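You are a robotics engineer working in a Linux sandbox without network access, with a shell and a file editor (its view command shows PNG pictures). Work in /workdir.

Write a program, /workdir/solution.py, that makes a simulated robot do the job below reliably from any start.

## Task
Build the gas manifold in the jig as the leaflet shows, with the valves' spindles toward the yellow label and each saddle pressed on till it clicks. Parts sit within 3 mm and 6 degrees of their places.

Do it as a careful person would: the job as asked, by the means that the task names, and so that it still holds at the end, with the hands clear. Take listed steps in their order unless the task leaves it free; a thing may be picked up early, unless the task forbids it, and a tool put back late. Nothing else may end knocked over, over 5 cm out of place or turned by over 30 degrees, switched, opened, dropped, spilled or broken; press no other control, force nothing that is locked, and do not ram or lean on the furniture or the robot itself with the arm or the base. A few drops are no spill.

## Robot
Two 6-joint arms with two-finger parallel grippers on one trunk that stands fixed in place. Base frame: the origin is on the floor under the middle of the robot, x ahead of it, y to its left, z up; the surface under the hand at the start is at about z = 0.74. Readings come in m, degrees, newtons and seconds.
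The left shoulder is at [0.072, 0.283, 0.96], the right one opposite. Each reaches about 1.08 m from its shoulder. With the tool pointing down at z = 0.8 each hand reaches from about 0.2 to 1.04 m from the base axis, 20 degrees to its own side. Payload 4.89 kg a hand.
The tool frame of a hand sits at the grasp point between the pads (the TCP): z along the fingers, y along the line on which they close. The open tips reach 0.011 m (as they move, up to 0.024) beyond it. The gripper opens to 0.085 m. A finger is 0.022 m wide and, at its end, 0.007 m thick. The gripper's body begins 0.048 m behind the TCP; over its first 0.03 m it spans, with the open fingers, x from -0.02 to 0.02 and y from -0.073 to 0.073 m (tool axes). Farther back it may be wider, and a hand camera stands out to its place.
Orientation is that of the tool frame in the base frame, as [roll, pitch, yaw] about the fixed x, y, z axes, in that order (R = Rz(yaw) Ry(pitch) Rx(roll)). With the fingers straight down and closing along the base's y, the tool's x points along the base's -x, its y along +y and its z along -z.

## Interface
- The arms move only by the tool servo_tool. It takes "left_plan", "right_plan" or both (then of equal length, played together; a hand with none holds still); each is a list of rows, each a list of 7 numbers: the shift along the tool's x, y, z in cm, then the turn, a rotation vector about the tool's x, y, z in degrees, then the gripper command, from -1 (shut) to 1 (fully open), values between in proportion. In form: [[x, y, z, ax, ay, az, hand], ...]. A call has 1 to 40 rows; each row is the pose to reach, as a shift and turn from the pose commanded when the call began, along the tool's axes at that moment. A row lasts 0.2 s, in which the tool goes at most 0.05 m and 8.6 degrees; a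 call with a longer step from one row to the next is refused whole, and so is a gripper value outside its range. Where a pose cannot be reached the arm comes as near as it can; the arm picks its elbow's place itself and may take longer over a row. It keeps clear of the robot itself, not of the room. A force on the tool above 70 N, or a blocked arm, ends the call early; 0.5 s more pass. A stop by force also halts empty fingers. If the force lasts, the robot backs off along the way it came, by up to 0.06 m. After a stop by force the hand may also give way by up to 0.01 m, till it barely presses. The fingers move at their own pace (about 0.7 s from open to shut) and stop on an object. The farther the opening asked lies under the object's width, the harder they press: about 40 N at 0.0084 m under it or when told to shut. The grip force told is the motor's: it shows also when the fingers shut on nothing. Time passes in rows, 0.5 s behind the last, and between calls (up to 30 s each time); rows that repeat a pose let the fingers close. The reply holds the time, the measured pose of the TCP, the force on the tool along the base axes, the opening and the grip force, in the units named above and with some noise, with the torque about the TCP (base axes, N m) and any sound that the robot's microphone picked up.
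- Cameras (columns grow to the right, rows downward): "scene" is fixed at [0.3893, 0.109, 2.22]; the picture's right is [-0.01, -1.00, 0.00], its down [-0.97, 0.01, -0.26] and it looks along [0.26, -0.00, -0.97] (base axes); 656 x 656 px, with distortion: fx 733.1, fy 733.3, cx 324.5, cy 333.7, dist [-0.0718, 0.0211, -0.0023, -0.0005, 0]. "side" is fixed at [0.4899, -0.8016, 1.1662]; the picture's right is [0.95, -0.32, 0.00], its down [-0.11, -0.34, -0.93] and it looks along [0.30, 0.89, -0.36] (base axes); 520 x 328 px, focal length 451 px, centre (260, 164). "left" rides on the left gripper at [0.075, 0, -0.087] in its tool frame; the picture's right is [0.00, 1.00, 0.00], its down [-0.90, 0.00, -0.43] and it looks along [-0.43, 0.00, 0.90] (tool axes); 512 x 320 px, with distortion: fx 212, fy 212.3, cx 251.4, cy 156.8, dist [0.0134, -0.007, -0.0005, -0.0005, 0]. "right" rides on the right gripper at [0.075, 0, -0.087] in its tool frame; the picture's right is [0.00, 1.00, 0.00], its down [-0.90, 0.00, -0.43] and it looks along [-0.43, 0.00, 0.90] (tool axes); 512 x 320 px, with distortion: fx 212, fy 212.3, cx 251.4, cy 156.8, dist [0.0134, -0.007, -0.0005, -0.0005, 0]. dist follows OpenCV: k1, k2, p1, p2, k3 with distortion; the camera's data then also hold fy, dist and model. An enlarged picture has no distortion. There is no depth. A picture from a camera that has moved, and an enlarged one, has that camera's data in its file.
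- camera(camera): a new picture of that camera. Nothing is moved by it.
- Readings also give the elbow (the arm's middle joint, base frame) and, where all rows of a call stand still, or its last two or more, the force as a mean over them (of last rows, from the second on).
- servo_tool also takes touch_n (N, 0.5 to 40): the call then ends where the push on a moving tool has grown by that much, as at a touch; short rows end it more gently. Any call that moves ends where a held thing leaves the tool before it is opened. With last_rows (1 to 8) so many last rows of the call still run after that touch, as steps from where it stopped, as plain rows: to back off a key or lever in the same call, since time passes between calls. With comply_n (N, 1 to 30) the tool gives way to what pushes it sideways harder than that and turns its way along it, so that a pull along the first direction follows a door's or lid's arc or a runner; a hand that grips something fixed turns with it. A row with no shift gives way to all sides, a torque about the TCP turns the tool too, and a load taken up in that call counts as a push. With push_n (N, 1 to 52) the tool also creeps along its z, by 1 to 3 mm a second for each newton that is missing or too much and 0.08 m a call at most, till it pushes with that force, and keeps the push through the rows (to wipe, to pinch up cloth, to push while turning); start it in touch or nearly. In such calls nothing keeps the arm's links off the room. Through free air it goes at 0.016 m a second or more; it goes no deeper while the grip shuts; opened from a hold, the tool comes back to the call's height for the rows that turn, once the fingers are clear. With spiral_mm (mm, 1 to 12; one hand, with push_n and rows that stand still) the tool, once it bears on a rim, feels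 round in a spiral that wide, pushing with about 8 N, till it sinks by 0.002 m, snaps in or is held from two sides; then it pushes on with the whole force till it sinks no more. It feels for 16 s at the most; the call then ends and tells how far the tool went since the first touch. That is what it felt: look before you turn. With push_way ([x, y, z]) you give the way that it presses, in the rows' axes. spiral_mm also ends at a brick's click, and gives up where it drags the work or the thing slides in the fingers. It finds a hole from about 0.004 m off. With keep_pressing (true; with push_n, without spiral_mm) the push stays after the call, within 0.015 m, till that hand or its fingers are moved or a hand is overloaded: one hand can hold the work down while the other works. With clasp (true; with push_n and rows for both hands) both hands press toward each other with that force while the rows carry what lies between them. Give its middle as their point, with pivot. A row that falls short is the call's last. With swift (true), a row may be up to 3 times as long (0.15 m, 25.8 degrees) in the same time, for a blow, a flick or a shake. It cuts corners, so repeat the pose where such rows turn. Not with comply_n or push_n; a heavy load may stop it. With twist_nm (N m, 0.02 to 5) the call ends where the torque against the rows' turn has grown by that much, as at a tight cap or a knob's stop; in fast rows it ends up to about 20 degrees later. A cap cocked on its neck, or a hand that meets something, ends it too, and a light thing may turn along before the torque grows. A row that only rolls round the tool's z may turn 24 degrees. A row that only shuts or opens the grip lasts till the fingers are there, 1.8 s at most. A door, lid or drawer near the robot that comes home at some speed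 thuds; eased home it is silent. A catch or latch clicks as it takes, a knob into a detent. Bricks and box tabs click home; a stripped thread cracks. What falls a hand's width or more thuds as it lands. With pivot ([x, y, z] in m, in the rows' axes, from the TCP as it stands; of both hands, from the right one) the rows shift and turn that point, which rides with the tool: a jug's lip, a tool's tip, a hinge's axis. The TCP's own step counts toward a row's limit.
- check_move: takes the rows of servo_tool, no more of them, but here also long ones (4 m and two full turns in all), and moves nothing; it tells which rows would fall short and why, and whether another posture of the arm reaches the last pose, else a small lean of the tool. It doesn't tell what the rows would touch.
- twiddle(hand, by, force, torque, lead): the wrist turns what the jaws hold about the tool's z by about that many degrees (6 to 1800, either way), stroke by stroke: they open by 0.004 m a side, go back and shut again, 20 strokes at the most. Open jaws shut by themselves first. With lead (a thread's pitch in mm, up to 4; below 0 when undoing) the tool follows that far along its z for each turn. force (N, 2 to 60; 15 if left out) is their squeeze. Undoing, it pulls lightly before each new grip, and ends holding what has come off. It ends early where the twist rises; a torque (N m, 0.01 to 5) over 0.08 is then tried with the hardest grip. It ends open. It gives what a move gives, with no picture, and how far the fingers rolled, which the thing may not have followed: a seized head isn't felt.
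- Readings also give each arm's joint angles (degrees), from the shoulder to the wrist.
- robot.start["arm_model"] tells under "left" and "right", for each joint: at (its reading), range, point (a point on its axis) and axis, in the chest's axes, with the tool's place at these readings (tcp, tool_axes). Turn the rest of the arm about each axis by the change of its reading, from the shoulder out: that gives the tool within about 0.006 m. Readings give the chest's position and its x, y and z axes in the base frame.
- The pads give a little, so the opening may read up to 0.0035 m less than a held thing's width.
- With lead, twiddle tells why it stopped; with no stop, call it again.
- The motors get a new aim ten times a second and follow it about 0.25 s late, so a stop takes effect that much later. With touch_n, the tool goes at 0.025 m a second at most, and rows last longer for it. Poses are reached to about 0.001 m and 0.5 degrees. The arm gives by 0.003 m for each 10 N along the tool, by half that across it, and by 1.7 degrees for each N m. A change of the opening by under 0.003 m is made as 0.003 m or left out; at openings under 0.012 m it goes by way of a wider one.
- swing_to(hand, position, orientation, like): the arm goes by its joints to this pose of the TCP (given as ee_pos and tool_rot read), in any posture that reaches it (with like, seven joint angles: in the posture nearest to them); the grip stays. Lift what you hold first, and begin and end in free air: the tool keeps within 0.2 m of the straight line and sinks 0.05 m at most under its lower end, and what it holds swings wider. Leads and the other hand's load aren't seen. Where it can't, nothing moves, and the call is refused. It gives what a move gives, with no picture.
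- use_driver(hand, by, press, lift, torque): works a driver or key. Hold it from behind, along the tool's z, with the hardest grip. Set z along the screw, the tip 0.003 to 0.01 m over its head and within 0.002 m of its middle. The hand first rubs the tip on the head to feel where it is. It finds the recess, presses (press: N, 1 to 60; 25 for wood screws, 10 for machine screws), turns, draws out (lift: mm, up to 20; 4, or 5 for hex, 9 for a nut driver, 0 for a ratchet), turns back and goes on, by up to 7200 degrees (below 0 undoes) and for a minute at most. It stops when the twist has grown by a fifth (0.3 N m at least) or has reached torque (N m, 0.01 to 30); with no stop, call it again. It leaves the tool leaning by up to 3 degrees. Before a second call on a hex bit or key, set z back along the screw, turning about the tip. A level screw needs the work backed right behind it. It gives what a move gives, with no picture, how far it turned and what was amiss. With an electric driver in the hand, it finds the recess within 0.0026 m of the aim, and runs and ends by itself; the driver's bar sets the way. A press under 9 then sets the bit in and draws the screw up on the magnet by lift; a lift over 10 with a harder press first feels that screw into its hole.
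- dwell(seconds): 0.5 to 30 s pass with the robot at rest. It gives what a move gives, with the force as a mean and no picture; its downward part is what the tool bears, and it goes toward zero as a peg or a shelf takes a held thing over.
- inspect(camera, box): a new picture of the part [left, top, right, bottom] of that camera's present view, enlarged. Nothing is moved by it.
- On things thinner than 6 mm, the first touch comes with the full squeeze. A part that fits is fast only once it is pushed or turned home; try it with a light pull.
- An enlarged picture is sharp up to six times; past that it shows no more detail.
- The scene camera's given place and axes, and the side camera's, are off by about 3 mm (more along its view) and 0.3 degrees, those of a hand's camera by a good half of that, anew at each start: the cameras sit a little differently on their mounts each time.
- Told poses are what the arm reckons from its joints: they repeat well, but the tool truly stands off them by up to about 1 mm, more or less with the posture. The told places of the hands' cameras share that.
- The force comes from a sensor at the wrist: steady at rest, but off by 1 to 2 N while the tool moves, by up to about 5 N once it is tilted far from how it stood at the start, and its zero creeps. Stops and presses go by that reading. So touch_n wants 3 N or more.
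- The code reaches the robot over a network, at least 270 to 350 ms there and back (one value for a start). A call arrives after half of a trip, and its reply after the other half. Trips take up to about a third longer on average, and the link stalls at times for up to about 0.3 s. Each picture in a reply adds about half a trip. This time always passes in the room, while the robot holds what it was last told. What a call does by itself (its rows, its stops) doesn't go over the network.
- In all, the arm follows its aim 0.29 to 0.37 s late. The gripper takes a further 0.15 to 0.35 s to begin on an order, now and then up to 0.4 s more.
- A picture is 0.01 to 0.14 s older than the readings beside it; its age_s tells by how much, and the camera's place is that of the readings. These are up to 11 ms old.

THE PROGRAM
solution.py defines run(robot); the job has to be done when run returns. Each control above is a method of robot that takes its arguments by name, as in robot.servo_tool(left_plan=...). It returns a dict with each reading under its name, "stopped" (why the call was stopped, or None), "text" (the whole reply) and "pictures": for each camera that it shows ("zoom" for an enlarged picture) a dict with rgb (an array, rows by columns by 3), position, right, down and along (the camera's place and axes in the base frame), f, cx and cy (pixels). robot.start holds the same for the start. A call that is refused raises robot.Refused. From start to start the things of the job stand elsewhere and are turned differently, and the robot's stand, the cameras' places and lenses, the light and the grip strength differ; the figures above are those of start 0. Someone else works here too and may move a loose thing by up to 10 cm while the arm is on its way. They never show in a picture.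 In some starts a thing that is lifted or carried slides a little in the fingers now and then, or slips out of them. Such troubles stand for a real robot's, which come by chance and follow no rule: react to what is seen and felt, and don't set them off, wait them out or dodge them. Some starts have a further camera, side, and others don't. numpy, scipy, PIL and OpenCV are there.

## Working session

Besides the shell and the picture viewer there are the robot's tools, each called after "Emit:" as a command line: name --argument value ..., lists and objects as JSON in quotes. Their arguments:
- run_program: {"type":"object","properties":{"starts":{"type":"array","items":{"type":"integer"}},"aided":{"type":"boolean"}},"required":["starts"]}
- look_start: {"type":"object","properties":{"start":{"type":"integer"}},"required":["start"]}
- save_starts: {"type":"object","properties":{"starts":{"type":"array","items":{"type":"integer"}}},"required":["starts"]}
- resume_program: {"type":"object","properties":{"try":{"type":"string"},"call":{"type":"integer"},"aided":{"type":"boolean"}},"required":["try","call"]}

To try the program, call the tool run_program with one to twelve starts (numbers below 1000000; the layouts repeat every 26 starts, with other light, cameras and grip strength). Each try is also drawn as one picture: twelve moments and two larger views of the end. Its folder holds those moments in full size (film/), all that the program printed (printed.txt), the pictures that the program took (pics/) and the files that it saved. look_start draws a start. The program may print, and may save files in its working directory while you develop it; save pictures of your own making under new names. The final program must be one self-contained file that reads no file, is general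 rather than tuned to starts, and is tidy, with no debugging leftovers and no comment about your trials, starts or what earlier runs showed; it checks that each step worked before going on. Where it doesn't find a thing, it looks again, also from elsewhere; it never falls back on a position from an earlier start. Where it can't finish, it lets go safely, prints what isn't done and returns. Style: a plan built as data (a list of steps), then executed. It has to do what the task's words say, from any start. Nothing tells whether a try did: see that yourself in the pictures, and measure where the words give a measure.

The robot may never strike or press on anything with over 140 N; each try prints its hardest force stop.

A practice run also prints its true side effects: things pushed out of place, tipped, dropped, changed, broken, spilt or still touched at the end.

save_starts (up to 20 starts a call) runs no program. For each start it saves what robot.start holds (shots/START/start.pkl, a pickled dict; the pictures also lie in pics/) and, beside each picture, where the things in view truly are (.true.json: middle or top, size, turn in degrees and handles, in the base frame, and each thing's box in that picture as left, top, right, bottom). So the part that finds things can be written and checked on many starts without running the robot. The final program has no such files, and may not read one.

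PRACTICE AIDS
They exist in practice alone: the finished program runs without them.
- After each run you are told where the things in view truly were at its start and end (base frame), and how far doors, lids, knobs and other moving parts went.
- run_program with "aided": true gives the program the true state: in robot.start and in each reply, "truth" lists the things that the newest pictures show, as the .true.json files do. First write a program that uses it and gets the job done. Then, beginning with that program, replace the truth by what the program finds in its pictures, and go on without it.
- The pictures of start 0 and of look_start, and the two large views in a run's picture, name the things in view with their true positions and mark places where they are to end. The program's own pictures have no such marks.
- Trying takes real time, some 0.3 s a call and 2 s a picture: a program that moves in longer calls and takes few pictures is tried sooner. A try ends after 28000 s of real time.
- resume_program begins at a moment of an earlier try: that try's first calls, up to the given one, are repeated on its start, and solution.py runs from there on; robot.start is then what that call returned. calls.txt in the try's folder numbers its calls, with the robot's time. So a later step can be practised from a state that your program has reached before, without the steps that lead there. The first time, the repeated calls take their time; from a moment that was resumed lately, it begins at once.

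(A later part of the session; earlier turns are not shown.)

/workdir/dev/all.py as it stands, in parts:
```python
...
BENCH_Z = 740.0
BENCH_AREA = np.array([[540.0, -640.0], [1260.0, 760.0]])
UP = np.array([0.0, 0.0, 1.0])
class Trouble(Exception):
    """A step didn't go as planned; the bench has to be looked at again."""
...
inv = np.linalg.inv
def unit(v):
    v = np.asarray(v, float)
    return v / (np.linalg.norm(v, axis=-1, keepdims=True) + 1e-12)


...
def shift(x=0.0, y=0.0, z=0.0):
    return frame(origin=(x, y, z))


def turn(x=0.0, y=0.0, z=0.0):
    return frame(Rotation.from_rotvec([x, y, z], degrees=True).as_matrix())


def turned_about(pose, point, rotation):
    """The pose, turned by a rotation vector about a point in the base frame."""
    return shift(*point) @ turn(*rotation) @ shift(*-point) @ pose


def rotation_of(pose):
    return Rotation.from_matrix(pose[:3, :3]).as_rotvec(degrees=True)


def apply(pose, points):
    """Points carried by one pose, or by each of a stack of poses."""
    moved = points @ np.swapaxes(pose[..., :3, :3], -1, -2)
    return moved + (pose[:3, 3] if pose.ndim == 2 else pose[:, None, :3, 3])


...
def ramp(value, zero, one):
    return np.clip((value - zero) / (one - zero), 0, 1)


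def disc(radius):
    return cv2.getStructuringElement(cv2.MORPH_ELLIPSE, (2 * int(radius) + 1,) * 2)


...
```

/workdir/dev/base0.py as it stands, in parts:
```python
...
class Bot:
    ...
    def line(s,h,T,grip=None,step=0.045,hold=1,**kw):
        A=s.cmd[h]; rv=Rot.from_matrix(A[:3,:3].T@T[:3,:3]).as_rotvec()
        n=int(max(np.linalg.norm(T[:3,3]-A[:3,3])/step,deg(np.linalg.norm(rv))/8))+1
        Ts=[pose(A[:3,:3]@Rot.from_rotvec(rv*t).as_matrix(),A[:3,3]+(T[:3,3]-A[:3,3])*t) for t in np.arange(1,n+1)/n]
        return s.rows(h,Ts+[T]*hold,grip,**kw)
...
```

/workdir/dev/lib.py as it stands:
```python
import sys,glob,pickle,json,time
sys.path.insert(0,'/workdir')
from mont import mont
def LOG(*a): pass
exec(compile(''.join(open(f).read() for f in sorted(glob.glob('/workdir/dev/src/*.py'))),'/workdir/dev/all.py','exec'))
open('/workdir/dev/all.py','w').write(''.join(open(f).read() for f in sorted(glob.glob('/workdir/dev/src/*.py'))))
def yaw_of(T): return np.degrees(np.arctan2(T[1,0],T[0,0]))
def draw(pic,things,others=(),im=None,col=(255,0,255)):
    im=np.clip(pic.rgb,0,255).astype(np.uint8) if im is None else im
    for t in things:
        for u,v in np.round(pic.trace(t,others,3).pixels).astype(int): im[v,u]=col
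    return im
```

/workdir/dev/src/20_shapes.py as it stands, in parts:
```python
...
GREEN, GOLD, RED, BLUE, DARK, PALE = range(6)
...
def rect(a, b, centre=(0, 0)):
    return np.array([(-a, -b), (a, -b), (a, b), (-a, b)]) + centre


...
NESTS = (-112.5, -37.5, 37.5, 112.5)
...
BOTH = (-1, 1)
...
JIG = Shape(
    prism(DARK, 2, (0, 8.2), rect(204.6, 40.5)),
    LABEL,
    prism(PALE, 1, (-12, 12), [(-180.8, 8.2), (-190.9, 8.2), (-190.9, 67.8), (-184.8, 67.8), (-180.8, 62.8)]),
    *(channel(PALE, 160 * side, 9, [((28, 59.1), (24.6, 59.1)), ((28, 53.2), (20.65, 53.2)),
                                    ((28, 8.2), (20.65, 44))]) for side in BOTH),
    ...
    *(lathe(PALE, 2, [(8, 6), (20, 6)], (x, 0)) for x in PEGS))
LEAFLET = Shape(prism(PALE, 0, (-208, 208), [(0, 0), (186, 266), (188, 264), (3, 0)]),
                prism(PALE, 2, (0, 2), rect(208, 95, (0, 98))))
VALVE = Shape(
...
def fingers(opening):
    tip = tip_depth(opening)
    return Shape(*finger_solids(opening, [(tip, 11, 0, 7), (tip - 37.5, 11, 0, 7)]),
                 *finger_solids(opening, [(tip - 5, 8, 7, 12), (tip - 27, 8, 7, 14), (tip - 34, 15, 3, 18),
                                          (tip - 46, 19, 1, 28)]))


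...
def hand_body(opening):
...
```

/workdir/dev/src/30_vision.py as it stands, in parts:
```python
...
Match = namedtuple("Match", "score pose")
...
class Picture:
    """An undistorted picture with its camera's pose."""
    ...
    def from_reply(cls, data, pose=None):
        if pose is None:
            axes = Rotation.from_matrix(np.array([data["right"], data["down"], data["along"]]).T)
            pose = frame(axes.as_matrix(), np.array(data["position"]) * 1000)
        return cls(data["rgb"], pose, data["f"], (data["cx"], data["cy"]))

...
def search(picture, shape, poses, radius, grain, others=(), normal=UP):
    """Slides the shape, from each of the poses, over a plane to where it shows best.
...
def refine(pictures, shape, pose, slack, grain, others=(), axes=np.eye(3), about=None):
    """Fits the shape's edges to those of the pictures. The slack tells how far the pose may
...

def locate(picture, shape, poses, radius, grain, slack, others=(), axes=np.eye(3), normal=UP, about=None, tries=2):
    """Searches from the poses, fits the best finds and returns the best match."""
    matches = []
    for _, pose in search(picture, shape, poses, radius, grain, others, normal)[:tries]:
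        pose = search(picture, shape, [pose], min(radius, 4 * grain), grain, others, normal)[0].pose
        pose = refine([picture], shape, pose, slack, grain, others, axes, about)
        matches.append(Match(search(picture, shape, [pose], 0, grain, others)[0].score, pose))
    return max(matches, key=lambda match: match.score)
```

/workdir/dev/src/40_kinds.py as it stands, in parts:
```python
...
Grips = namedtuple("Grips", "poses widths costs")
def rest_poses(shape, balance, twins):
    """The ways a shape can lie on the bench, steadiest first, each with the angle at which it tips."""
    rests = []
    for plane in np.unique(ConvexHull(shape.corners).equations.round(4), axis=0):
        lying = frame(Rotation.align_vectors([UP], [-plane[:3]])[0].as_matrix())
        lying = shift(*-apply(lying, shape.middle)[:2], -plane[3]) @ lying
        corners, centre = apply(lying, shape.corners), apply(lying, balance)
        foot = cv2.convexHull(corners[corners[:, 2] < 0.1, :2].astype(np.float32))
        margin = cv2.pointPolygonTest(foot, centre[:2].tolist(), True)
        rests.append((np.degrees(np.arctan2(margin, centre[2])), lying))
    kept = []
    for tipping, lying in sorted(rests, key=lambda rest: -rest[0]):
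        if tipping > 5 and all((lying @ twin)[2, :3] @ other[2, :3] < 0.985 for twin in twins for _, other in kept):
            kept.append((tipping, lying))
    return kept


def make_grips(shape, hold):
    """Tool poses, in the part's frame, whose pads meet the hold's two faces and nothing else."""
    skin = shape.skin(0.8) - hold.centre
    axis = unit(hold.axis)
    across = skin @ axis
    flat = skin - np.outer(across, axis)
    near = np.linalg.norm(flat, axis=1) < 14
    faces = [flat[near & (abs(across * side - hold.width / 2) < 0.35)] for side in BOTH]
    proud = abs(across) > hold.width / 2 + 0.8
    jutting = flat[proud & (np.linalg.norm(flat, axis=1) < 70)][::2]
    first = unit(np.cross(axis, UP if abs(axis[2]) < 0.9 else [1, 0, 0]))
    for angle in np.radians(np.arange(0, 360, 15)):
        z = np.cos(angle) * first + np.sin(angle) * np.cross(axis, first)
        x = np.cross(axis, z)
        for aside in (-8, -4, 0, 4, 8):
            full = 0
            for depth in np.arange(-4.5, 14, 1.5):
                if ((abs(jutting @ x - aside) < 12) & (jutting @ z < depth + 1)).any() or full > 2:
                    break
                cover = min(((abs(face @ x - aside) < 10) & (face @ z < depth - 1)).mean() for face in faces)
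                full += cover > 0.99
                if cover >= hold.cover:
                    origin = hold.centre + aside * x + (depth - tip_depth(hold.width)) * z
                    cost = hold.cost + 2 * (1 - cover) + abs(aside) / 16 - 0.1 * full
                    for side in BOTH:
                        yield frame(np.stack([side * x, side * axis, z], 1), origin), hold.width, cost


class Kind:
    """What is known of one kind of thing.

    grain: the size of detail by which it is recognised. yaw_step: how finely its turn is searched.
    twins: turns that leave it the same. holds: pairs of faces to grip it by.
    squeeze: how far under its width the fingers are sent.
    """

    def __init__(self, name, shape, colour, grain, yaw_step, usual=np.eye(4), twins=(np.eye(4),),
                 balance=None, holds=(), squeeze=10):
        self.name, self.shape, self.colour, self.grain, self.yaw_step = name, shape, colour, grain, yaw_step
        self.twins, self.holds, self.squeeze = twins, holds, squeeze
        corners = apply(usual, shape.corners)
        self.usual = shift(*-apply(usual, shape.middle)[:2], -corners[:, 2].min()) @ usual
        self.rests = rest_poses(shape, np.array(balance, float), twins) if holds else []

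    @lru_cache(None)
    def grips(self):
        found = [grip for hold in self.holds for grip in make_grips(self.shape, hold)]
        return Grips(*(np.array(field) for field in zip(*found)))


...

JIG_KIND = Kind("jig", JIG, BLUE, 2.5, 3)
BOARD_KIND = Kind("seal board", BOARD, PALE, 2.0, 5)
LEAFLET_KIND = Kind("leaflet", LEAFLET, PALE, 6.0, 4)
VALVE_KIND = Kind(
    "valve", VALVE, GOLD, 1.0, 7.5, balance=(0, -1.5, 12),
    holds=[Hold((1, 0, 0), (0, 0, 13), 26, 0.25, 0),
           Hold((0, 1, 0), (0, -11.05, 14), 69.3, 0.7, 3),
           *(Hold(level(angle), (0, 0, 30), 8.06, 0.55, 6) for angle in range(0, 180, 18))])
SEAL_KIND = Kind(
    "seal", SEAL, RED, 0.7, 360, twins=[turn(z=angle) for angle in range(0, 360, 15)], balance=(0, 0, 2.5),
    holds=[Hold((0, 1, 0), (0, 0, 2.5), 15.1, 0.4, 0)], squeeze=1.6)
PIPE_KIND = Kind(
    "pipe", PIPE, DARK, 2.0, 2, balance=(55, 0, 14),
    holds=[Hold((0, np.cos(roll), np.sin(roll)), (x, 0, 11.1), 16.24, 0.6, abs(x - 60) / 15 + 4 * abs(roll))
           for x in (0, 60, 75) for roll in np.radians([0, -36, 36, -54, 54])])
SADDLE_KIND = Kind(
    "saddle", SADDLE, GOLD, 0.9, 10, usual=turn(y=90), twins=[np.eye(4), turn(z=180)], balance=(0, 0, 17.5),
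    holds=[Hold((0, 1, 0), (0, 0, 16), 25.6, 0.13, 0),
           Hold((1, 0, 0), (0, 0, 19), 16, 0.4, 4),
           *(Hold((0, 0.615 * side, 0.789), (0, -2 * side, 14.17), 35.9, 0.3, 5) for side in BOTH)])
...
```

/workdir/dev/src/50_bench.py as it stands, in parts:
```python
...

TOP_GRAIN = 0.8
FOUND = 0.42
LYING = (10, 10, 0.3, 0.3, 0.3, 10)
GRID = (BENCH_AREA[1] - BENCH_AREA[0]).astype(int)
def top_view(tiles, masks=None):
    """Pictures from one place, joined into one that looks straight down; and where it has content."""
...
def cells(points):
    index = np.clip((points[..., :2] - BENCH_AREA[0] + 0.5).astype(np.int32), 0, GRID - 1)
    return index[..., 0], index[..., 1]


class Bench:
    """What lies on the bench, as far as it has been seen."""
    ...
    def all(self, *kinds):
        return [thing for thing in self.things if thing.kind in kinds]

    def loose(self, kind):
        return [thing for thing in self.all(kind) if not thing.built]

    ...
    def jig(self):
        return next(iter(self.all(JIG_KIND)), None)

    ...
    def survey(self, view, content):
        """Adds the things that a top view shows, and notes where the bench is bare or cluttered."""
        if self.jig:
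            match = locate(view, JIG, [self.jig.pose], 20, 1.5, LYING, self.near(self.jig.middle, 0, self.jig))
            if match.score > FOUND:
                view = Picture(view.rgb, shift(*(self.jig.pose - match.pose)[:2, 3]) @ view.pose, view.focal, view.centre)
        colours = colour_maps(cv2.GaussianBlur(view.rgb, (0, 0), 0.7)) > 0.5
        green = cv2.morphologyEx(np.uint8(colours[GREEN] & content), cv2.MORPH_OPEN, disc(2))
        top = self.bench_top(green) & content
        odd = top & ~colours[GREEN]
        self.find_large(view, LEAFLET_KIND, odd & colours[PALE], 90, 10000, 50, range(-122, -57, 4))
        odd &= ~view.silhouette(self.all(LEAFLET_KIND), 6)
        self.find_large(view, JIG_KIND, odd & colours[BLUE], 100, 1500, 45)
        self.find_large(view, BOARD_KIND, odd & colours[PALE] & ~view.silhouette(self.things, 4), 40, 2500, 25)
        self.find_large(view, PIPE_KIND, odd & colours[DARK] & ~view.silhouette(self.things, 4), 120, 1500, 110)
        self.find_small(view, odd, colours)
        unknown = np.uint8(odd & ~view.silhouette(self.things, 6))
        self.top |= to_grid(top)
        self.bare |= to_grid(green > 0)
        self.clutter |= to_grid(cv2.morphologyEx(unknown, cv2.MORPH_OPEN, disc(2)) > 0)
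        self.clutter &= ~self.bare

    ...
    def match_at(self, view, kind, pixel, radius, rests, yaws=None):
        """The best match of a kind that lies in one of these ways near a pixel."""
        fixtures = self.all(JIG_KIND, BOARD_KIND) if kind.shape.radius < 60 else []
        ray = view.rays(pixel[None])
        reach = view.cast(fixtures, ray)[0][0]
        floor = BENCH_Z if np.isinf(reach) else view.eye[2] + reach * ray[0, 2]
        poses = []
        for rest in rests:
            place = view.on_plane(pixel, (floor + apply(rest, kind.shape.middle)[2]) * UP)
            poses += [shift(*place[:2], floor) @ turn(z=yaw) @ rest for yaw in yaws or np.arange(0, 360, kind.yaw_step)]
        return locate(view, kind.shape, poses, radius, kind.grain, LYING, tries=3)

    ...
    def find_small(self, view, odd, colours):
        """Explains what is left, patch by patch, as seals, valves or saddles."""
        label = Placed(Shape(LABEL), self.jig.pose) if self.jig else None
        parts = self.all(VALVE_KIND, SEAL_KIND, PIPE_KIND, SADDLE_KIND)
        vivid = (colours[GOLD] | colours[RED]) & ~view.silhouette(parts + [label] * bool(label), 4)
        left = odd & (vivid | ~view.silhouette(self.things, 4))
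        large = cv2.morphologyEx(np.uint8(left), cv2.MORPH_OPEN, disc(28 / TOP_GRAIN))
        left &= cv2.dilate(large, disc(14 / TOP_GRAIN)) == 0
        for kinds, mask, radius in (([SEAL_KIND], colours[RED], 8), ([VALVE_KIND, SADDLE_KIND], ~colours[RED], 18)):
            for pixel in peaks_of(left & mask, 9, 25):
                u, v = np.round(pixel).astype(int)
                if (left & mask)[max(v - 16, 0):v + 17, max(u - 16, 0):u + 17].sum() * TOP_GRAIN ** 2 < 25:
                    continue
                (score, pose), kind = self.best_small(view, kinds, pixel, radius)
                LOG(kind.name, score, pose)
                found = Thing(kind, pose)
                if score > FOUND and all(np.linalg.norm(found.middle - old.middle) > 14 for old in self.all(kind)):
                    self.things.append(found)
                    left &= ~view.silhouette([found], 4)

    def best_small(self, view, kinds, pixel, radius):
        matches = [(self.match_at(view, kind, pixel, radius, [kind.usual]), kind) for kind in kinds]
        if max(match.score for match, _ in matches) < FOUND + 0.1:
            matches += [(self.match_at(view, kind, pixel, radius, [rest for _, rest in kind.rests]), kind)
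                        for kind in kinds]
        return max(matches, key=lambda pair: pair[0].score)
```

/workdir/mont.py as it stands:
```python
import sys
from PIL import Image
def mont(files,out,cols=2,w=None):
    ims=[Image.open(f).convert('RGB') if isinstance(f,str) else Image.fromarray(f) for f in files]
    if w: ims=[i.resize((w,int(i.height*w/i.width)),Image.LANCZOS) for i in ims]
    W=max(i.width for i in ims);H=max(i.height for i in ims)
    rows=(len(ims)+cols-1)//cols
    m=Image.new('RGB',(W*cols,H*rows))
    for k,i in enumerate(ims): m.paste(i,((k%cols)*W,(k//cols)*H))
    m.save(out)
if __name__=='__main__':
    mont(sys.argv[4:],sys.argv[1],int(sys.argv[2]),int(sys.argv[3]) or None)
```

```bash
cd /workdir/dev/src; python3 - <<'EOF'
import re
def sub(f,a,b,n=1):
    s=open(f).read(); assert a in s,(f,a); open(f,'w').write(s.replace(a,b) if n==0 else s.replace(a,b,n))
sub('20_shapes.py',"(-208, 208), [(0, 0), (186, 266), (188, 264), (3, 0)]","(-211, 211), [(0, 0), (153, 266), (155, 265), (2, 0)]")
sub('20_shapes.py',"rect(208, 95, (0, 98))","rect(211, 95, (0, 97))")
s=open('30_vision.py').read()
s=s[:s.index('def locate')]+'''def locate(picture, kind, poses, radius, slack, others=(), axes=np.eye(3), normal=UP, about=None, tries=2):
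    """Searches from the poses, fits the best finds and returns the best match.
    A score of 1 is that of a thing of this kind in plain view."""
    shape, grain = kind.shape, kind.grain
    matches = []
    for _, pose in search(picture, shape, poses, radius, grain, others, normal)[:tries]:
        pose = search(picture, shape, [pose], min(radius, 4 * grain), grain, others, normal)[0].pose
        pose = refine([picture], shape, pose, slack, grain, others, axes, about)
        matches.append(Match(search(picture, shape, [pose], 0, grain, others)[0].score / kind.plain, pose))
    return max(matches, key=lambda match: match.score)


'''
open('30_vision.py','w').write(s)
f='40_kinds.py'
sub(f,"corners[:, 2] < 0.1","corners[:, 2] < 0.5")
sub(f,"if tipping > 5 and","if tipping > 10 and")
sub(f,"np.arange(-4.5, 14, 1.5)","np.arange(-4.5, 14)")
sub(f,"or full > 2:","or full > 3:")
sub(f,"- 0.1 * full","- 0.08 * full")
sub(f,"grain, yaw_step, usual=","grain, plain, yaw_step, usual=")
sub(f,"    grain: the size of detail by which it is recognised. yaw_step: how finely its turn is searched.\n","    grain: the size of detail by which it is recognised. plain: how well it matches in plain view.\n    yaw_step: how finely its turn is searched. usual: how it lies at the start.\n")
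sub(f,"name, shape, colour, grain","name, shape, grain")
sub(f,"self.name, self.shape, self.colour, self.grain, self.yaw_step = name, shape, colour, grain, yaw_step","self.name, self.shape, self.grain, self.plain, self.yaw_step = name, shape, grain, plain, yaw_step")
sub(f,'JIG, BLUE, 2.5, 3','JIG, 2.0, 0.72, 3'); sub(f,'BOARD, PALE, 2.0, 5','BOARD, 2.0, 0.85, 5'); sub(f,'LEAFLET, PALE, 6.0, 4','LEAFLET, 6.0, 0.8, 4')
sub(f,'VALVE, GOLD, 1.0, 7.5','VALVE, 1.0, 0.5, 7.5'); sub(f,'PIPE, DARK, 2.0, 2','PIPE, 2.0, 0.7, 2'); sub(f,'SADDLE, GOLD, 0.9, 10','SADDLE, 0.9, 0.7, 10')
sub(f,'SEAL, RED, 0.7, 360, twins=[turn(z=angle) for angle in range(0, 360, 15)], balance=(0, 0, 2.5),','SEAL, 0.7, 0.8, 360, balance=(0, 0, 2.5),\n    twins=[side @ turn(z=angle) for side in (np.eye(4), shift(z=5) @ turn(x=180)) for angle in range(0, 180, 15)],')
sub(f,"squeeze=1.6","squeeze=1.5")
f='50_bench.py'
sub(f,"FOUND = 0.42","FOUND = 0.62")
sub(f,"LYING = (10, 10, 0.3, 0.3, 0.3, 10)","LYING = (10, 10, 0.02, 0.02, 0.02, 10)")
sub(f,"locate(view, JIG, [self.jig.pose], 20, 1.5, LYING,","locate(view, JIG_KIND, [self.jig.pose], 20, LYING,")
sub(f,"locate(view, kind.shape, poses, radius, kind.grain, LYING, tries=3)","locate(view, kind, poses, radius, LYING, tries=3)")
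sub(f,"self.all(LEAFLET_KIND), 6)","self.all(LEAFLET_KIND), 7)")
sub(f,"< FOUND + 0.1:","< FOUND + 0.15:")
sub(f,"""        left &= cv2.dilate(large, disc(14 / TOP_GRAIN)) == 0
""","""        left &= cv2.dilate(large, disc(14 / TOP_GRAIN)) == 0
        left[:int(BEYOND_REACH / TOP_GRAIN)] = False
""")
sub(f,"TOP_GRAIN = 0.8\n","TOP_GRAIN = 0.8\nBEYOND_REACH = 80\n")
EOF
cat > 60_reach.py <<'EOF'
# ---------------------------------------------------------------- the arms' reach

LEFT, RIGHT = 1, -1
UPPER_ARM, FOREARM, WRIST_ASIDE, WRIST, TOOL = 425.0, 392.0, 134.0, 100.0, 242.0
JOINT_LIMITS = np.array([(-160, 160), (-85, 105), (12, 155), (-55, 260), (25, 155), (-171, 171)])
DOWN = turn(y=180)


def shoulder(side):
    return np.array([60.0, 420.0 * side, 960.0])


def arm_plane(heading):
    """Level unit vectors along and across the plane in which an arm bends."""
    c, s = np.cos(heading), np.sin(heading)
    return np.stack([c, s, 0 * c], -1), np.stack([-s, c, 0 * c], -1)


def posture(side, tools):
    """For a stack of tool poses: the six joint angles (NaN out of reach) and points inside the arm."""
    x, z = tools[:, :3, 0], tools[:, :3, 2]
    wrist = tools[:, :3, 3] - TOOL * z - shoulder(side)
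    with np.errstate(invalid="ignore"):
        heading = np.arctan2(wrist[:, 1], wrist[:, 0]) + side * np.arcsin(WRIST_ASIDE / np.hypot(*wrist.T[:2]))
        along, across = arm_plane(heading)
        link = unit(np.cross(z, across))
        end = wrist - WRIST * link + side * WRIST_ASIDE * across
        bend = np.arccos(((end * end).sum(1) - UPPER_ARM ** 2 - FOREARM ** 2) / (2 * UPPER_ARM * FOREARM))
    lean = (np.arctan2((end * along).sum(1), end[:, 2])
            - np.arctan2(FOREARM * np.sin(bend), UPPER_ARM + FOREARM * np.cos(bend)))
    joints = np.degrees(np.stack([
        heading, lean, bend, lean + bend + np.arctan2(link[:, 2], (link * along).sum(1)),
        np.pi / 2 + side * np.arcsin(np.clip((z * across).sum(1), -1, 1)),
        np.arctan2((np.cross(x, link) * z).sum(1), -(link * x).sum(1))], 1))
    elbow = UPPER_ARM * (np.sin(lean)[:, None] * along + np.cos(lean)[:, None] * UP)
    points = [(elbow + end) / 2, (elbow + 3 * end) / 4, end, end - side * 70 * across, wrist - WRIST * link, wrist]
    return joints, np.nan_to_num(np.stack(points, 1)) + shoulder(side)


def tool_poses(side, joints):
    """The tool poses for a stack of joint angles."""
    heading, lean, bend, pitch, swing, roll = np.radians(joints).T[:, :, None]
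    along, across = arm_plane(heading[:, 0])
    pitch, swing = pitch - lean - bend, side * (swing - np.pi / 2)
    end = sum(length * (np.sin(angle) * along + np.cos(angle) * UP)
              for length, angle in ((UPPER_ARM, lean), (FOREARM, lean + bend)))
    link = np.cos(pitch) * along + np.sin(pitch) * UP
    z = np.cos(swing) * np.cross(across, link) + np.sin(swing) * across
    x = Rotation.from_rotvec(roll * z).apply(-link)
    origin = shoulder(side) + end + WRIST * link - side * WRIST_ASIDE * across + TOOL * z
    poses = np.tile(np.eye(4), (len(joints), 1, 1))
    poses[:, :3] = np.stack([x, np.cross(z, x), z, origin], 2)
    return poses


def joint_room(joints):
    """How far the nearest joint is from its limit; negative out of reach."""
    return np.nan_to_num(np.minimum(joints - JOINT_LIMITS[:, 0], JOINT_LIMITS[:, 1] - joints).min(1), nan=-1)


def in_rows(poses_at):
    """The fewest even samples of a path that a row can each go."""
    count = 1
    while True:
        poses = poses_at(np.linspace(0, 1, count + 1)[:, None])
        steps = inv(poses[:-1]) @ poses[1:]
        excess = max(np.linalg.norm(steps[:, :3, 3], axis=1).max() / 46,
                     np.degrees(Rotation.from_matrix(steps[:, :3, :3]).magnitude()).max() / 8.2)
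        if excess <= 1:
            return list(poses[1:])
        count = max(count + 1, int(count * excess))


def straight(start, end):
    """Rows along a straight line."""
    rotation = rotation_of(end @ inv(start))
    return in_rows(lambda shares: np.array([
        shift(*share * (end - start)[:3, 3]) @ turned_about(start, start[:3, 3], share * rotation)
        for share in shares]))


def swing(side, start, end):
    """Rows along which the joints turn evenly."""
    joints = posture(side, np.array([start, end]))[0]
    return in_rows(lambda shares: tool_poses(side, joints[0] + shares * (joints[1] - joints[0])))


EOF
cat > 70_planner.py <<'EOF'
# ---------------------------------------------------------------- planning

HOVER = 45.0
GAP = 12.0
CLUTTER_HEIGHT = 90.0
LEG_COST = 4.0
Leg = namedtuple("Leg", "cost side grip width start end final")


def way_in(tool):
    """The line, as near to upright as the pads allow, on which the open hand comes and goes."""
    return unit(UP - tool[:3, 1] * tool[2, 1])


class Relief:
    """How high the bench is at each place, grown by the margins that fingers, hand and arm need."""

    def __init__(self, bench, without=None):
        heights = np.float32(BENCH_Z + CLUTTER_HEIGHT * (bench.clutter & ~bench.bare))
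        for thing in bench.things:
            if thing is not without:
                points = apply(thing.pose, thing.shape.skin(1.0 if thing.shape.radius < 60 else 2.0))
                np.maximum.at(heights, cells(points), np.float32(points[:, 2]))
        self.tight, self.roomy, self.wide = (cv2.dilate(heights, disc(margin)) for margin in (2, 5, 9))
        self.far = cv2.dilate(heights, np.ones((101, 101), np.uint8))
        self.free = bench.top & (self.roomy < BENCH_Z + 0.5) & cv2.dilate(np.uint8(bench.bare), disc(15)).astype(bool)
        if without is not None:
            self.free[cells(apply(without.pose, without.shape.skin(1.0)))] |= without.pose[2, 3] < BENCH_Z + 40

    @staticmethod
    def room(heights, poses, points):
        """For each pose, how far the lowest of the points that it carries is above the heights."""
        rooms = [np.zeros(0)]
        for start in range(0, len(poses), 400):
            carried = apply(np.float32(poses[start:start + 400]), np.float32(points))
            rooms.append((carried[..., 2] - heights[cells(carried)]).min(1))
        return np.concatenate(rooms)

    def arm_room(self, links):
        return (links[..., 2] - self.far[cells(links)]).min(1) - 62

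    def hand_costs(self, tools, width):
        """What it costs to have the hand, open or shut on that width, at each of these poses."""
        widths = round(width), round(width + GAP)
        tips = np.concatenate([fingers(opening).corners for opening in widths])
        costs = np.full(len(tools), np.inf)
        index = np.flatnonzero(self.room(self.tight, tools, tips) > 0.9)
        body = self.room(self.wide, tools[index], hand_body(widths[1]).skin(14))
        index, body = index[body > 4], body[body > 4]
        skin = np.concatenate([tips, *(fingers(opening).skin(5) for opening in widths)])
        tight, roomy = (self.room(heights, tools[index], skin) for heights in (self.tight, self.roomy))
        costs[index] = np.where(tight > 0.9, ramp(tight, 2.5, 0.9) + 0.7 * ramp(roomy, 0.9, -3) + ramp(body, 14, 4), np.inf)
        return costs

    def tool_costs(self, tools, widths):
        """What it costs the left and the right arm to work at each of these tool poses."""
        costs = np.full((2, len(tools)), np.inf)
        index = np.flatnonzero(tools[:, 2, 2] < -0.48)
        near = tools[index]
        tilt = np.degrees(np.arccos(np.clip(-near[:, 2, 2], -1, 1)))
        style = 0.8 * (tilt / 45) ** 2 + 3 * abs(near[:, 2, 1]) + ramp(near[:, 2, 0], 0.2, -0.8)
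        for row, side in enumerate((LEFT, RIGHT)):
            joints, links = posture(side, near)
            room = np.minimum(joint_room(joints), joint_room(posture(side, shift(z=HOVER) @ near)[0]))
            clear = self.arm_room(links)
            costs[row, index] = np.where((room > 0) & (clear > 0), style + ramp(room, 14, 0) + ramp(clear, 20, 0), np.inf)
        for width in np.unique(widths):
            index = np.flatnonzero((widths == width) & (costs.min(0) < np.inf))
            costs[:, index] += self.hand_costs(tools[index], width)
        return costs

    def grip_costs(self, kind, pose, grips):
        """For each arm and grip on a part at a pose: the cost, and the twin of the pose that gives it."""
        tools = (pose @ np.array(kind.twins))[:, None] @ grips.poses
        costs = self.tool_costs(tools.reshape(-1, 4, 4), np.tile(grips.widths, len(tools)))
        costs = costs.reshape(2, len(tools), -1)
        return costs.min(1), costs.argmin(1)

    def stops(self, kind, start, goal):
        """Free places on the bench, the handiest first, each as the poses that the part could take there."""
        room = cv2.distanceTransform(np.pad(np.uint8(self.free), 1), cv2.DIST_L2, 5)[1:-1:10, 1:-1:10]
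        places = np.stack(np.indices(room.shape), -1) * 10 + BENCH_AREA[0]
        reach = np.minimum(*(np.linalg.norm(places - shoulder(side)[:2], axis=2) for side in BOTH))
        detour = sum(np.linalg.norm(places - pose[:2, 3], axis=2) for pose in (start, goal))
        costs = np.where(room > 42, detour / 500 + 2 * ramp(room, 90, 42) + 4 * ramp(reach, 820, 1020), np.inf)
        yaws = [0] if kind.yaw_step == 360 else range(0, 360, 30)
        while costs.min() < np.inf:
            best = np.unravel_index(costs.argmin(), costs.shape)
            poses = [shift(*places[best], BENCH_Z) @ turn(z=yaw) @ rest
                     for tipping, rest in kind.rests if tipping > 20 for yaw in yaws]
            yield costs[best], [pose for pose in poses if self.free[cells(apply(pose, kind.shape.skin(5)))].all()]
            costs[np.linalg.norm(places - places[best], axis=2) < 90] = np.inf

    def path(self, side, start, end, opening, load=np.zeros((0, 3))):
        """Rows from one pose in free air to another, over everything between; load: points in the hand."""
        opening = round(opening)
        points = np.concatenate([fingers(opening).skin(5), hand_body(opening).skin(14), load])
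        for rise in (0, 25, 50, 80, 120, 160, 210, 260):
            height = max(start[2, 3], end[2, 3]) + rise
            for ends in ([(start, end)] if rise == 0 else []) + [[raised(side, pose, height) for pose in (start, end)]]:
                rows = swing(side, *ends)
                joints = posture(side, np.array([ends[0], *rows]))[0]
                shares = np.linspace(0, len(rows), 5 * len(rows) + 1)
                tools = tool_poses(side, np.stack([np.interp(shares, range(len(joints)), q) for q in joints.T], 1))
                if self.room(self.wide, tools, points).min() > 14 and self.arm_room(posture(side, tools)[1]).min() > 0:
                    return ([*straight(start, ends[0]), ends[0]] * (ends[0] is not start) + rows
                            + [ends[1], *straight(ends[1], end)] * (ends[1] is not end))
        raise Trouble("no free way for the arm")


def raised(side, pose, height):
    """The pose at a greater height, drawn toward the shoulder as far as the arm needs."""
    if height - pose[2, 3] < 1:
        return pose
    inward = unit((shoulder(side) - pose[:3, 3]) * [1, 1, 0])
    for pull in range(0, 200, 10):
        higher = shift(*pull * inward + (height - pose[2, 3]) * UP) @ pose
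        if posture(side, higher[None])[0][0, 2] > 8:
            break
    return higher


class Planner:
    """Finds the first leg of the cheapest way to bring a part to a goal."""

    def __init__(self, bench, thing, goal):
        self.thing, self.goal, self.kind = thing, goal, thing.kind
        self.relief, self.grips = Relief(bench, thing), thing.kind.grips()
        self.stops = self.relief.stops(self.kind, thing.pose, goal)
        self.ends, self.tolls, self.costs = [goal], [0.0], []
        self.penalty = np.zeros((2, len(self.grips.costs)))

    def add_stops(self, count):
        for (toll, poses), _ in zip(self.stops, range(count)):
            self.ends += poses
            self.tolls += [toll] * len(poses)

    def ends_to_go(self):
        """The cost of each end for each arm and grip, and what is left to go from each end."""
        self.costs += [self.relief.grip_costs(self.kind, end, self.grips)[0] for end in self.ends[len(self.costs):]]
        costs = np.array(self.costs)
        to_go = np.full(len(costs), np.inf)
        to_go[0] = 0
        for _ in range(2):
            held = (costs + to_go[:, None, None]).min(0) + self.grips.costs
            to_go[1:] = LEG_COST + np.array(self.tolls[1:]) + (costs[1:] + held).min((1, 2))
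        return costs, to_go

    def leg(self, side, grip, width, start, end, cost):
        one = Grips(grip[None], np.array([width]), None)
        twin = self.relief.grip_costs(self.kind, self.ends[end], one)[1][int(side == RIGHT), 0]
        return Leg(cost, side, grip, width, start, self.ends[end] @ self.kind.twins[twin], end == 0)

    def first_leg(self, shunned=()):
        """The best leg with the ends known so far; shunned: (side, tool pose) pairs that failed."""
        take, twins = self.relief.grip_costs(self.kind, self.thing.pose, self.grips)
        starts = self.thing.pose @ np.array(self.kind.twins)[twins]
        for side, tool in shunned:
            row = int(side == RIGHT)
            tools = starts[row] @ self.grips.poses
            take[row] += 3 * ((np.linalg.norm(tools[:, :3, 3] - tool[:3, 3], axis=1) < 30)
                              & ((tools[:, :3, :3] * tool[:3, :3]).sum((1, 2)) > 2.9))
        if take.min() == np.inf:
            return None
        costs, to_go = self.ends_to_go()
        totals = take + self.grips.costs + costs + to_go[:, None, None]
        end, row, grip = np.unravel_index(totals.argmin(), totals.shape)
        if totals.min() == np.inf:
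            return None
        return self.leg((LEFT, RIGHT)[row], self.grips.poses[grip], self.grips.widths[grip],
                        starts[row, grip], end, totals.min())

    def set_down(self, leg, grip):
        """A leg to a stop on the bench for a part that is held in this grip."""
        one = Grips(grip[None], np.array([leg.width]), None)
        self.add_stops(4)
        totals = [self.relief.grip_costs(self.kind, end, one)[0][int(leg.side == RIGHT), 0] + toll
                  for end, toll in zip(self.ends[1:], self.tolls[1:])]
        if min(totals, default=np.inf) == np.inf:
            return None
        return self.leg(leg.side, grip, leg.width, leg.start, int(np.argmin(totals)) + 1, 0)


def plan_leg(bench, things, goal, shunned=()):
    """Of these parts, the planner and the leg of the one that is best brought to the goal."""
    planners = [Planner(bench, thing, goal) for thing in things]
    for stops in (0, 3, 6):
        options = []
        for planner in planners:
            planner.add_stops(stops)
            leg = planner.first_leg(shunned)
            options += [(planner, leg)] if leg else []
            if stops and leg:
                break
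        if options:
            planner, leg = min(options, key=lambda option: option[1].cost)
            if not stops and leg.cost > LEG_COST + 4:
                planner.add_stops(3)
                leg = planner.first_leg(shunned)
            return planner, leg
    raise Trouble("no grip can take the part there")


EOF
cd /workdir; cat > dev/s3.py <<'EOF'
exec(open('/workdir/dev/lib.py').read())
for k in (VALVE_KIND,SEAL_KIND,PIPE_KIND,SADDLE_KIND):
    t=time.time(); g=k.grips(); print(k.name,dict(zip(*[a.tolist() for a in np.unique(g.widths,return_counts=True)])),round(time.time()-t,1),[round(a) for a,r in k.rests])
T=shift(800,200,800)@turn(z=40)@DOWN@turn(y=20); j,l=posture(1,T[None]); print(j.round(1),abs(tool_poses(1,j)[0]-T).max())
def desc(T): return 'yaw %d tilt %d'%(np.degrees(np.arctan2(T[0,1],-T[1,1]))+180,np.degrees(np.arcsin(T[2,0])))
for s in map(int,sys.argv[1:]):
    S=pickle.load(open(f'runs/007_start{s}/shots.pkl','rb')); t=time.time()
    view,content=top_view([Picture.from_reply(p) for p in S if p['name'].startswith('tile')])
    b=Bench(); b.survey(view,content); print(s,round(time.time()-t,1),'s',len(b.things))
    for kind,seats in((VALVE_KIND,[shift(x,0,16) for x in NESTS]),(SEAL_KIND,[shift(x,0,46) for x in NESTS]),(PIPE_KIND,[shift(z=44)]),(SADDLE_KIND,[shift(x,0,35.8) for x in NESTS])):
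      for seat in seats:
        for i in range(4):
            t=time.time()
            try: p,leg=plan_leg(b,b.loose(kind),b.jig.pose@seat)
            except Trouble as e: print(kind.name,e); break
            print(' ',kind.name,leg.start[:2,3].round(),'LR'[leg.side<0],'w',leg.width,'c %.1f'%leg.cost,desc(leg.start@leg.grip),'->',desc(leg.end@leg.grip),'' if leg.final else leg.end[:2,3].round(),'%.1fs'%(time.time()-t))
            p.thing.pose=leg.end@shift(z=-4*(kind is SEAL_KIND and leg.final)*np.sign(leg.end[2,2]))
            if leg.final: p.thing.built=True; break
EOF
python3 dev/s3.py 6 1
```

```text
valve {26.0: 3834, 69.3: 1838} 0.2 [45, 28, 28]
seal {15.1: 2252} 0.1 [72]
pipe {16.24: 27352} 1.0 [54, 36, 36]
saddle {16.0: 2246, 25.6: 4180, 35.9: 6680} 0.3 [58, 32, 25, 24, 13]
[[ -2.3  55.4  56.7  97.1  76.7 -40.6]] 9.913492249324918e-11
6 7.1 s 16
  valve [865. 262.] L w 26.0 c 1.7 yaw 265 tilt 0 -> yaw 359 tilt 0  0.9s
  valve [932. 407.] L w 26.0 c 1.7 yaw 261 tilt 0 -> yaw 359 tilt 0  0.4s
  valve [689. 474.] L w 26.0 c 1.7 yaw 230 tilt 0 -> yaw 359 tilt 0  0.2s
  valve [924. 120.] L w 69.3 c 3.7 yaw 211 tilt 14 -> yaw 89 tilt 14  0.1s
  seal [ 937. -382.] R w 15.1 c 1.3 yaw 225 tilt 14 -> yaw 254 tilt 15  3.3s
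  seal [ 911. -349.] R w 15.1 c 1.2 yaw 60 tilt 0 -> yaw 269 tilt 0  2.5s
  seal [ 859. -283.] R w 15.1 c 1.2 yaw 75 tilt 0 -> yaw 269 tilt 0  1.8s
  seal [ 885. -316.] R w 15.1 c 1.2 yaw 75 tilt 0 -> yaw 269 tilt 0  0.9s
  pipe [695. 157.] L w 16.24 c 0.8 yaw 273 tilt 15 -> yaw 89 tilt 14  0.4s
  saddle [927. -57.] R w 25.6 c 11.9 yaw 150 tilt 14 -> yaw 240 tilt 14 [682. 157.] 28.4s
  saddle [682. 157.] L w 25.6 c 5.4 yaw 59 tilt 59 -> yaw 269 tilt -29  1.5s
  saddle [ 656. -154.] L w 25.6 c 11.4 yaw 344 tilt 0 -> yaw 210 tilt 0 [703.  28.] 31.9s
  saddle [703.  28.] L w 25.6 c 5.6 yaw 210 tilt 59 -> yaw 269 tilt -29  1.0s
  saddle [ 642. -223.] R w 25.6 c 10.9 yaw 30 tilt 45 -> yaw 30 tilt -44 [690. -70.] 29.6s
  saddle [690. -70.] L w 25.6 c 2.0 yaw 30 tilt 14 -> yaw 89 tilt 14  0.7s
  saddle [1074. -291.] R w 25.6 c 14.0 yaw 230 tilt 45 -> yaw 119 tilt 44 [ 762. -357.] 28.4s
  saddle [ 762. -357.] R w 25.6 c 5.4 yaw 300 tilt 59 -> yaw 269 tilt -29  0.3s
1 7.6 s 16
  valve [766. 417.] L w 26.0 c 1.7 yaw 43 tilt 0 -> yaw 0 tilt 0  0.5s
  valve [945. 223.] L w 26.0 c 2.1 yaw 273 tilt 0 -> yaw 0 tilt 0  0.3s
  valve [929. 111.] L w 69.3 c 5.3 yaw 156 tilt 15 -> yaw 90 tilt 15  0.2s
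  valve [1034.  299.] L w 69.3 c 11.7 yaw 139 tilt 29 -> yaw 360 tilt 29 [780. 311.] 4.6s
  valve [780. 311.] L w 26.0 c 2.8 yaw 270 tilt 14 -> yaw 180 tilt 15  0.1s
  seal [ 935. -330.] R w 15.1 c 1.5 yaw 209 tilt 15 -> yaw 255 tilt 14  3.2s
  seal [ 939. -371.] R w 15.1 c 1.4 yaw 149 tilt 0 -> yaw 90 tilt 0  2.4s
  seal [ 926. -246.] R w 15.1 c 1.2 yaw 149 tilt 0 -> yaw 90 tilt 0  1.6s
  seal [ 930. -288.] R w 15.1 c 1.2 yaw 359 tilt 0 -> yaw 105 tilt 0  0.8s
  pipe [726.   1.] R w 16.24 c 0.7 yaw 270 tilt 14 -> yaw 270 tilt 14  0.4s
  saddle [ 750. -428.] R w 25.6 c 5.4 yaw 270 tilt 59 -> yaw 90 tilt -29  1.3s
  saddle [1037. -307.] R w 35.9 c 17.5 yaw 152 tilt 30 -> yaw 352 tilt 29 [ 692. -207.] 29.6s
  saddle [ 692. -207.] R w 25.6 c 5.4 yaw 300 tilt 59 -> yaw 90 tilt -29  1.1s
  saddle [ 796. -314.] R w 25.6 c 11.3 yaw 202 tilt 0 -> yaw 119 tilt 0 [ 692. -167.] 30.7s
  saddle [ 692. -167.] R w 25.6 c 5.4 yaw 300 tilt 59 -> yaw 90 tilt -29  0.8s
  saddle [ 772. -383.] R w 25.6 c 11.1 yaw 232 tilt 0 -> yaw 119 tilt 0 [ 722. -267.] 30.4s
  saddle [ 722. -267.] R w 25.6 c 5.4 yaw 300 tilt 59 -> yaw 270 tilt -30  0.4s
```

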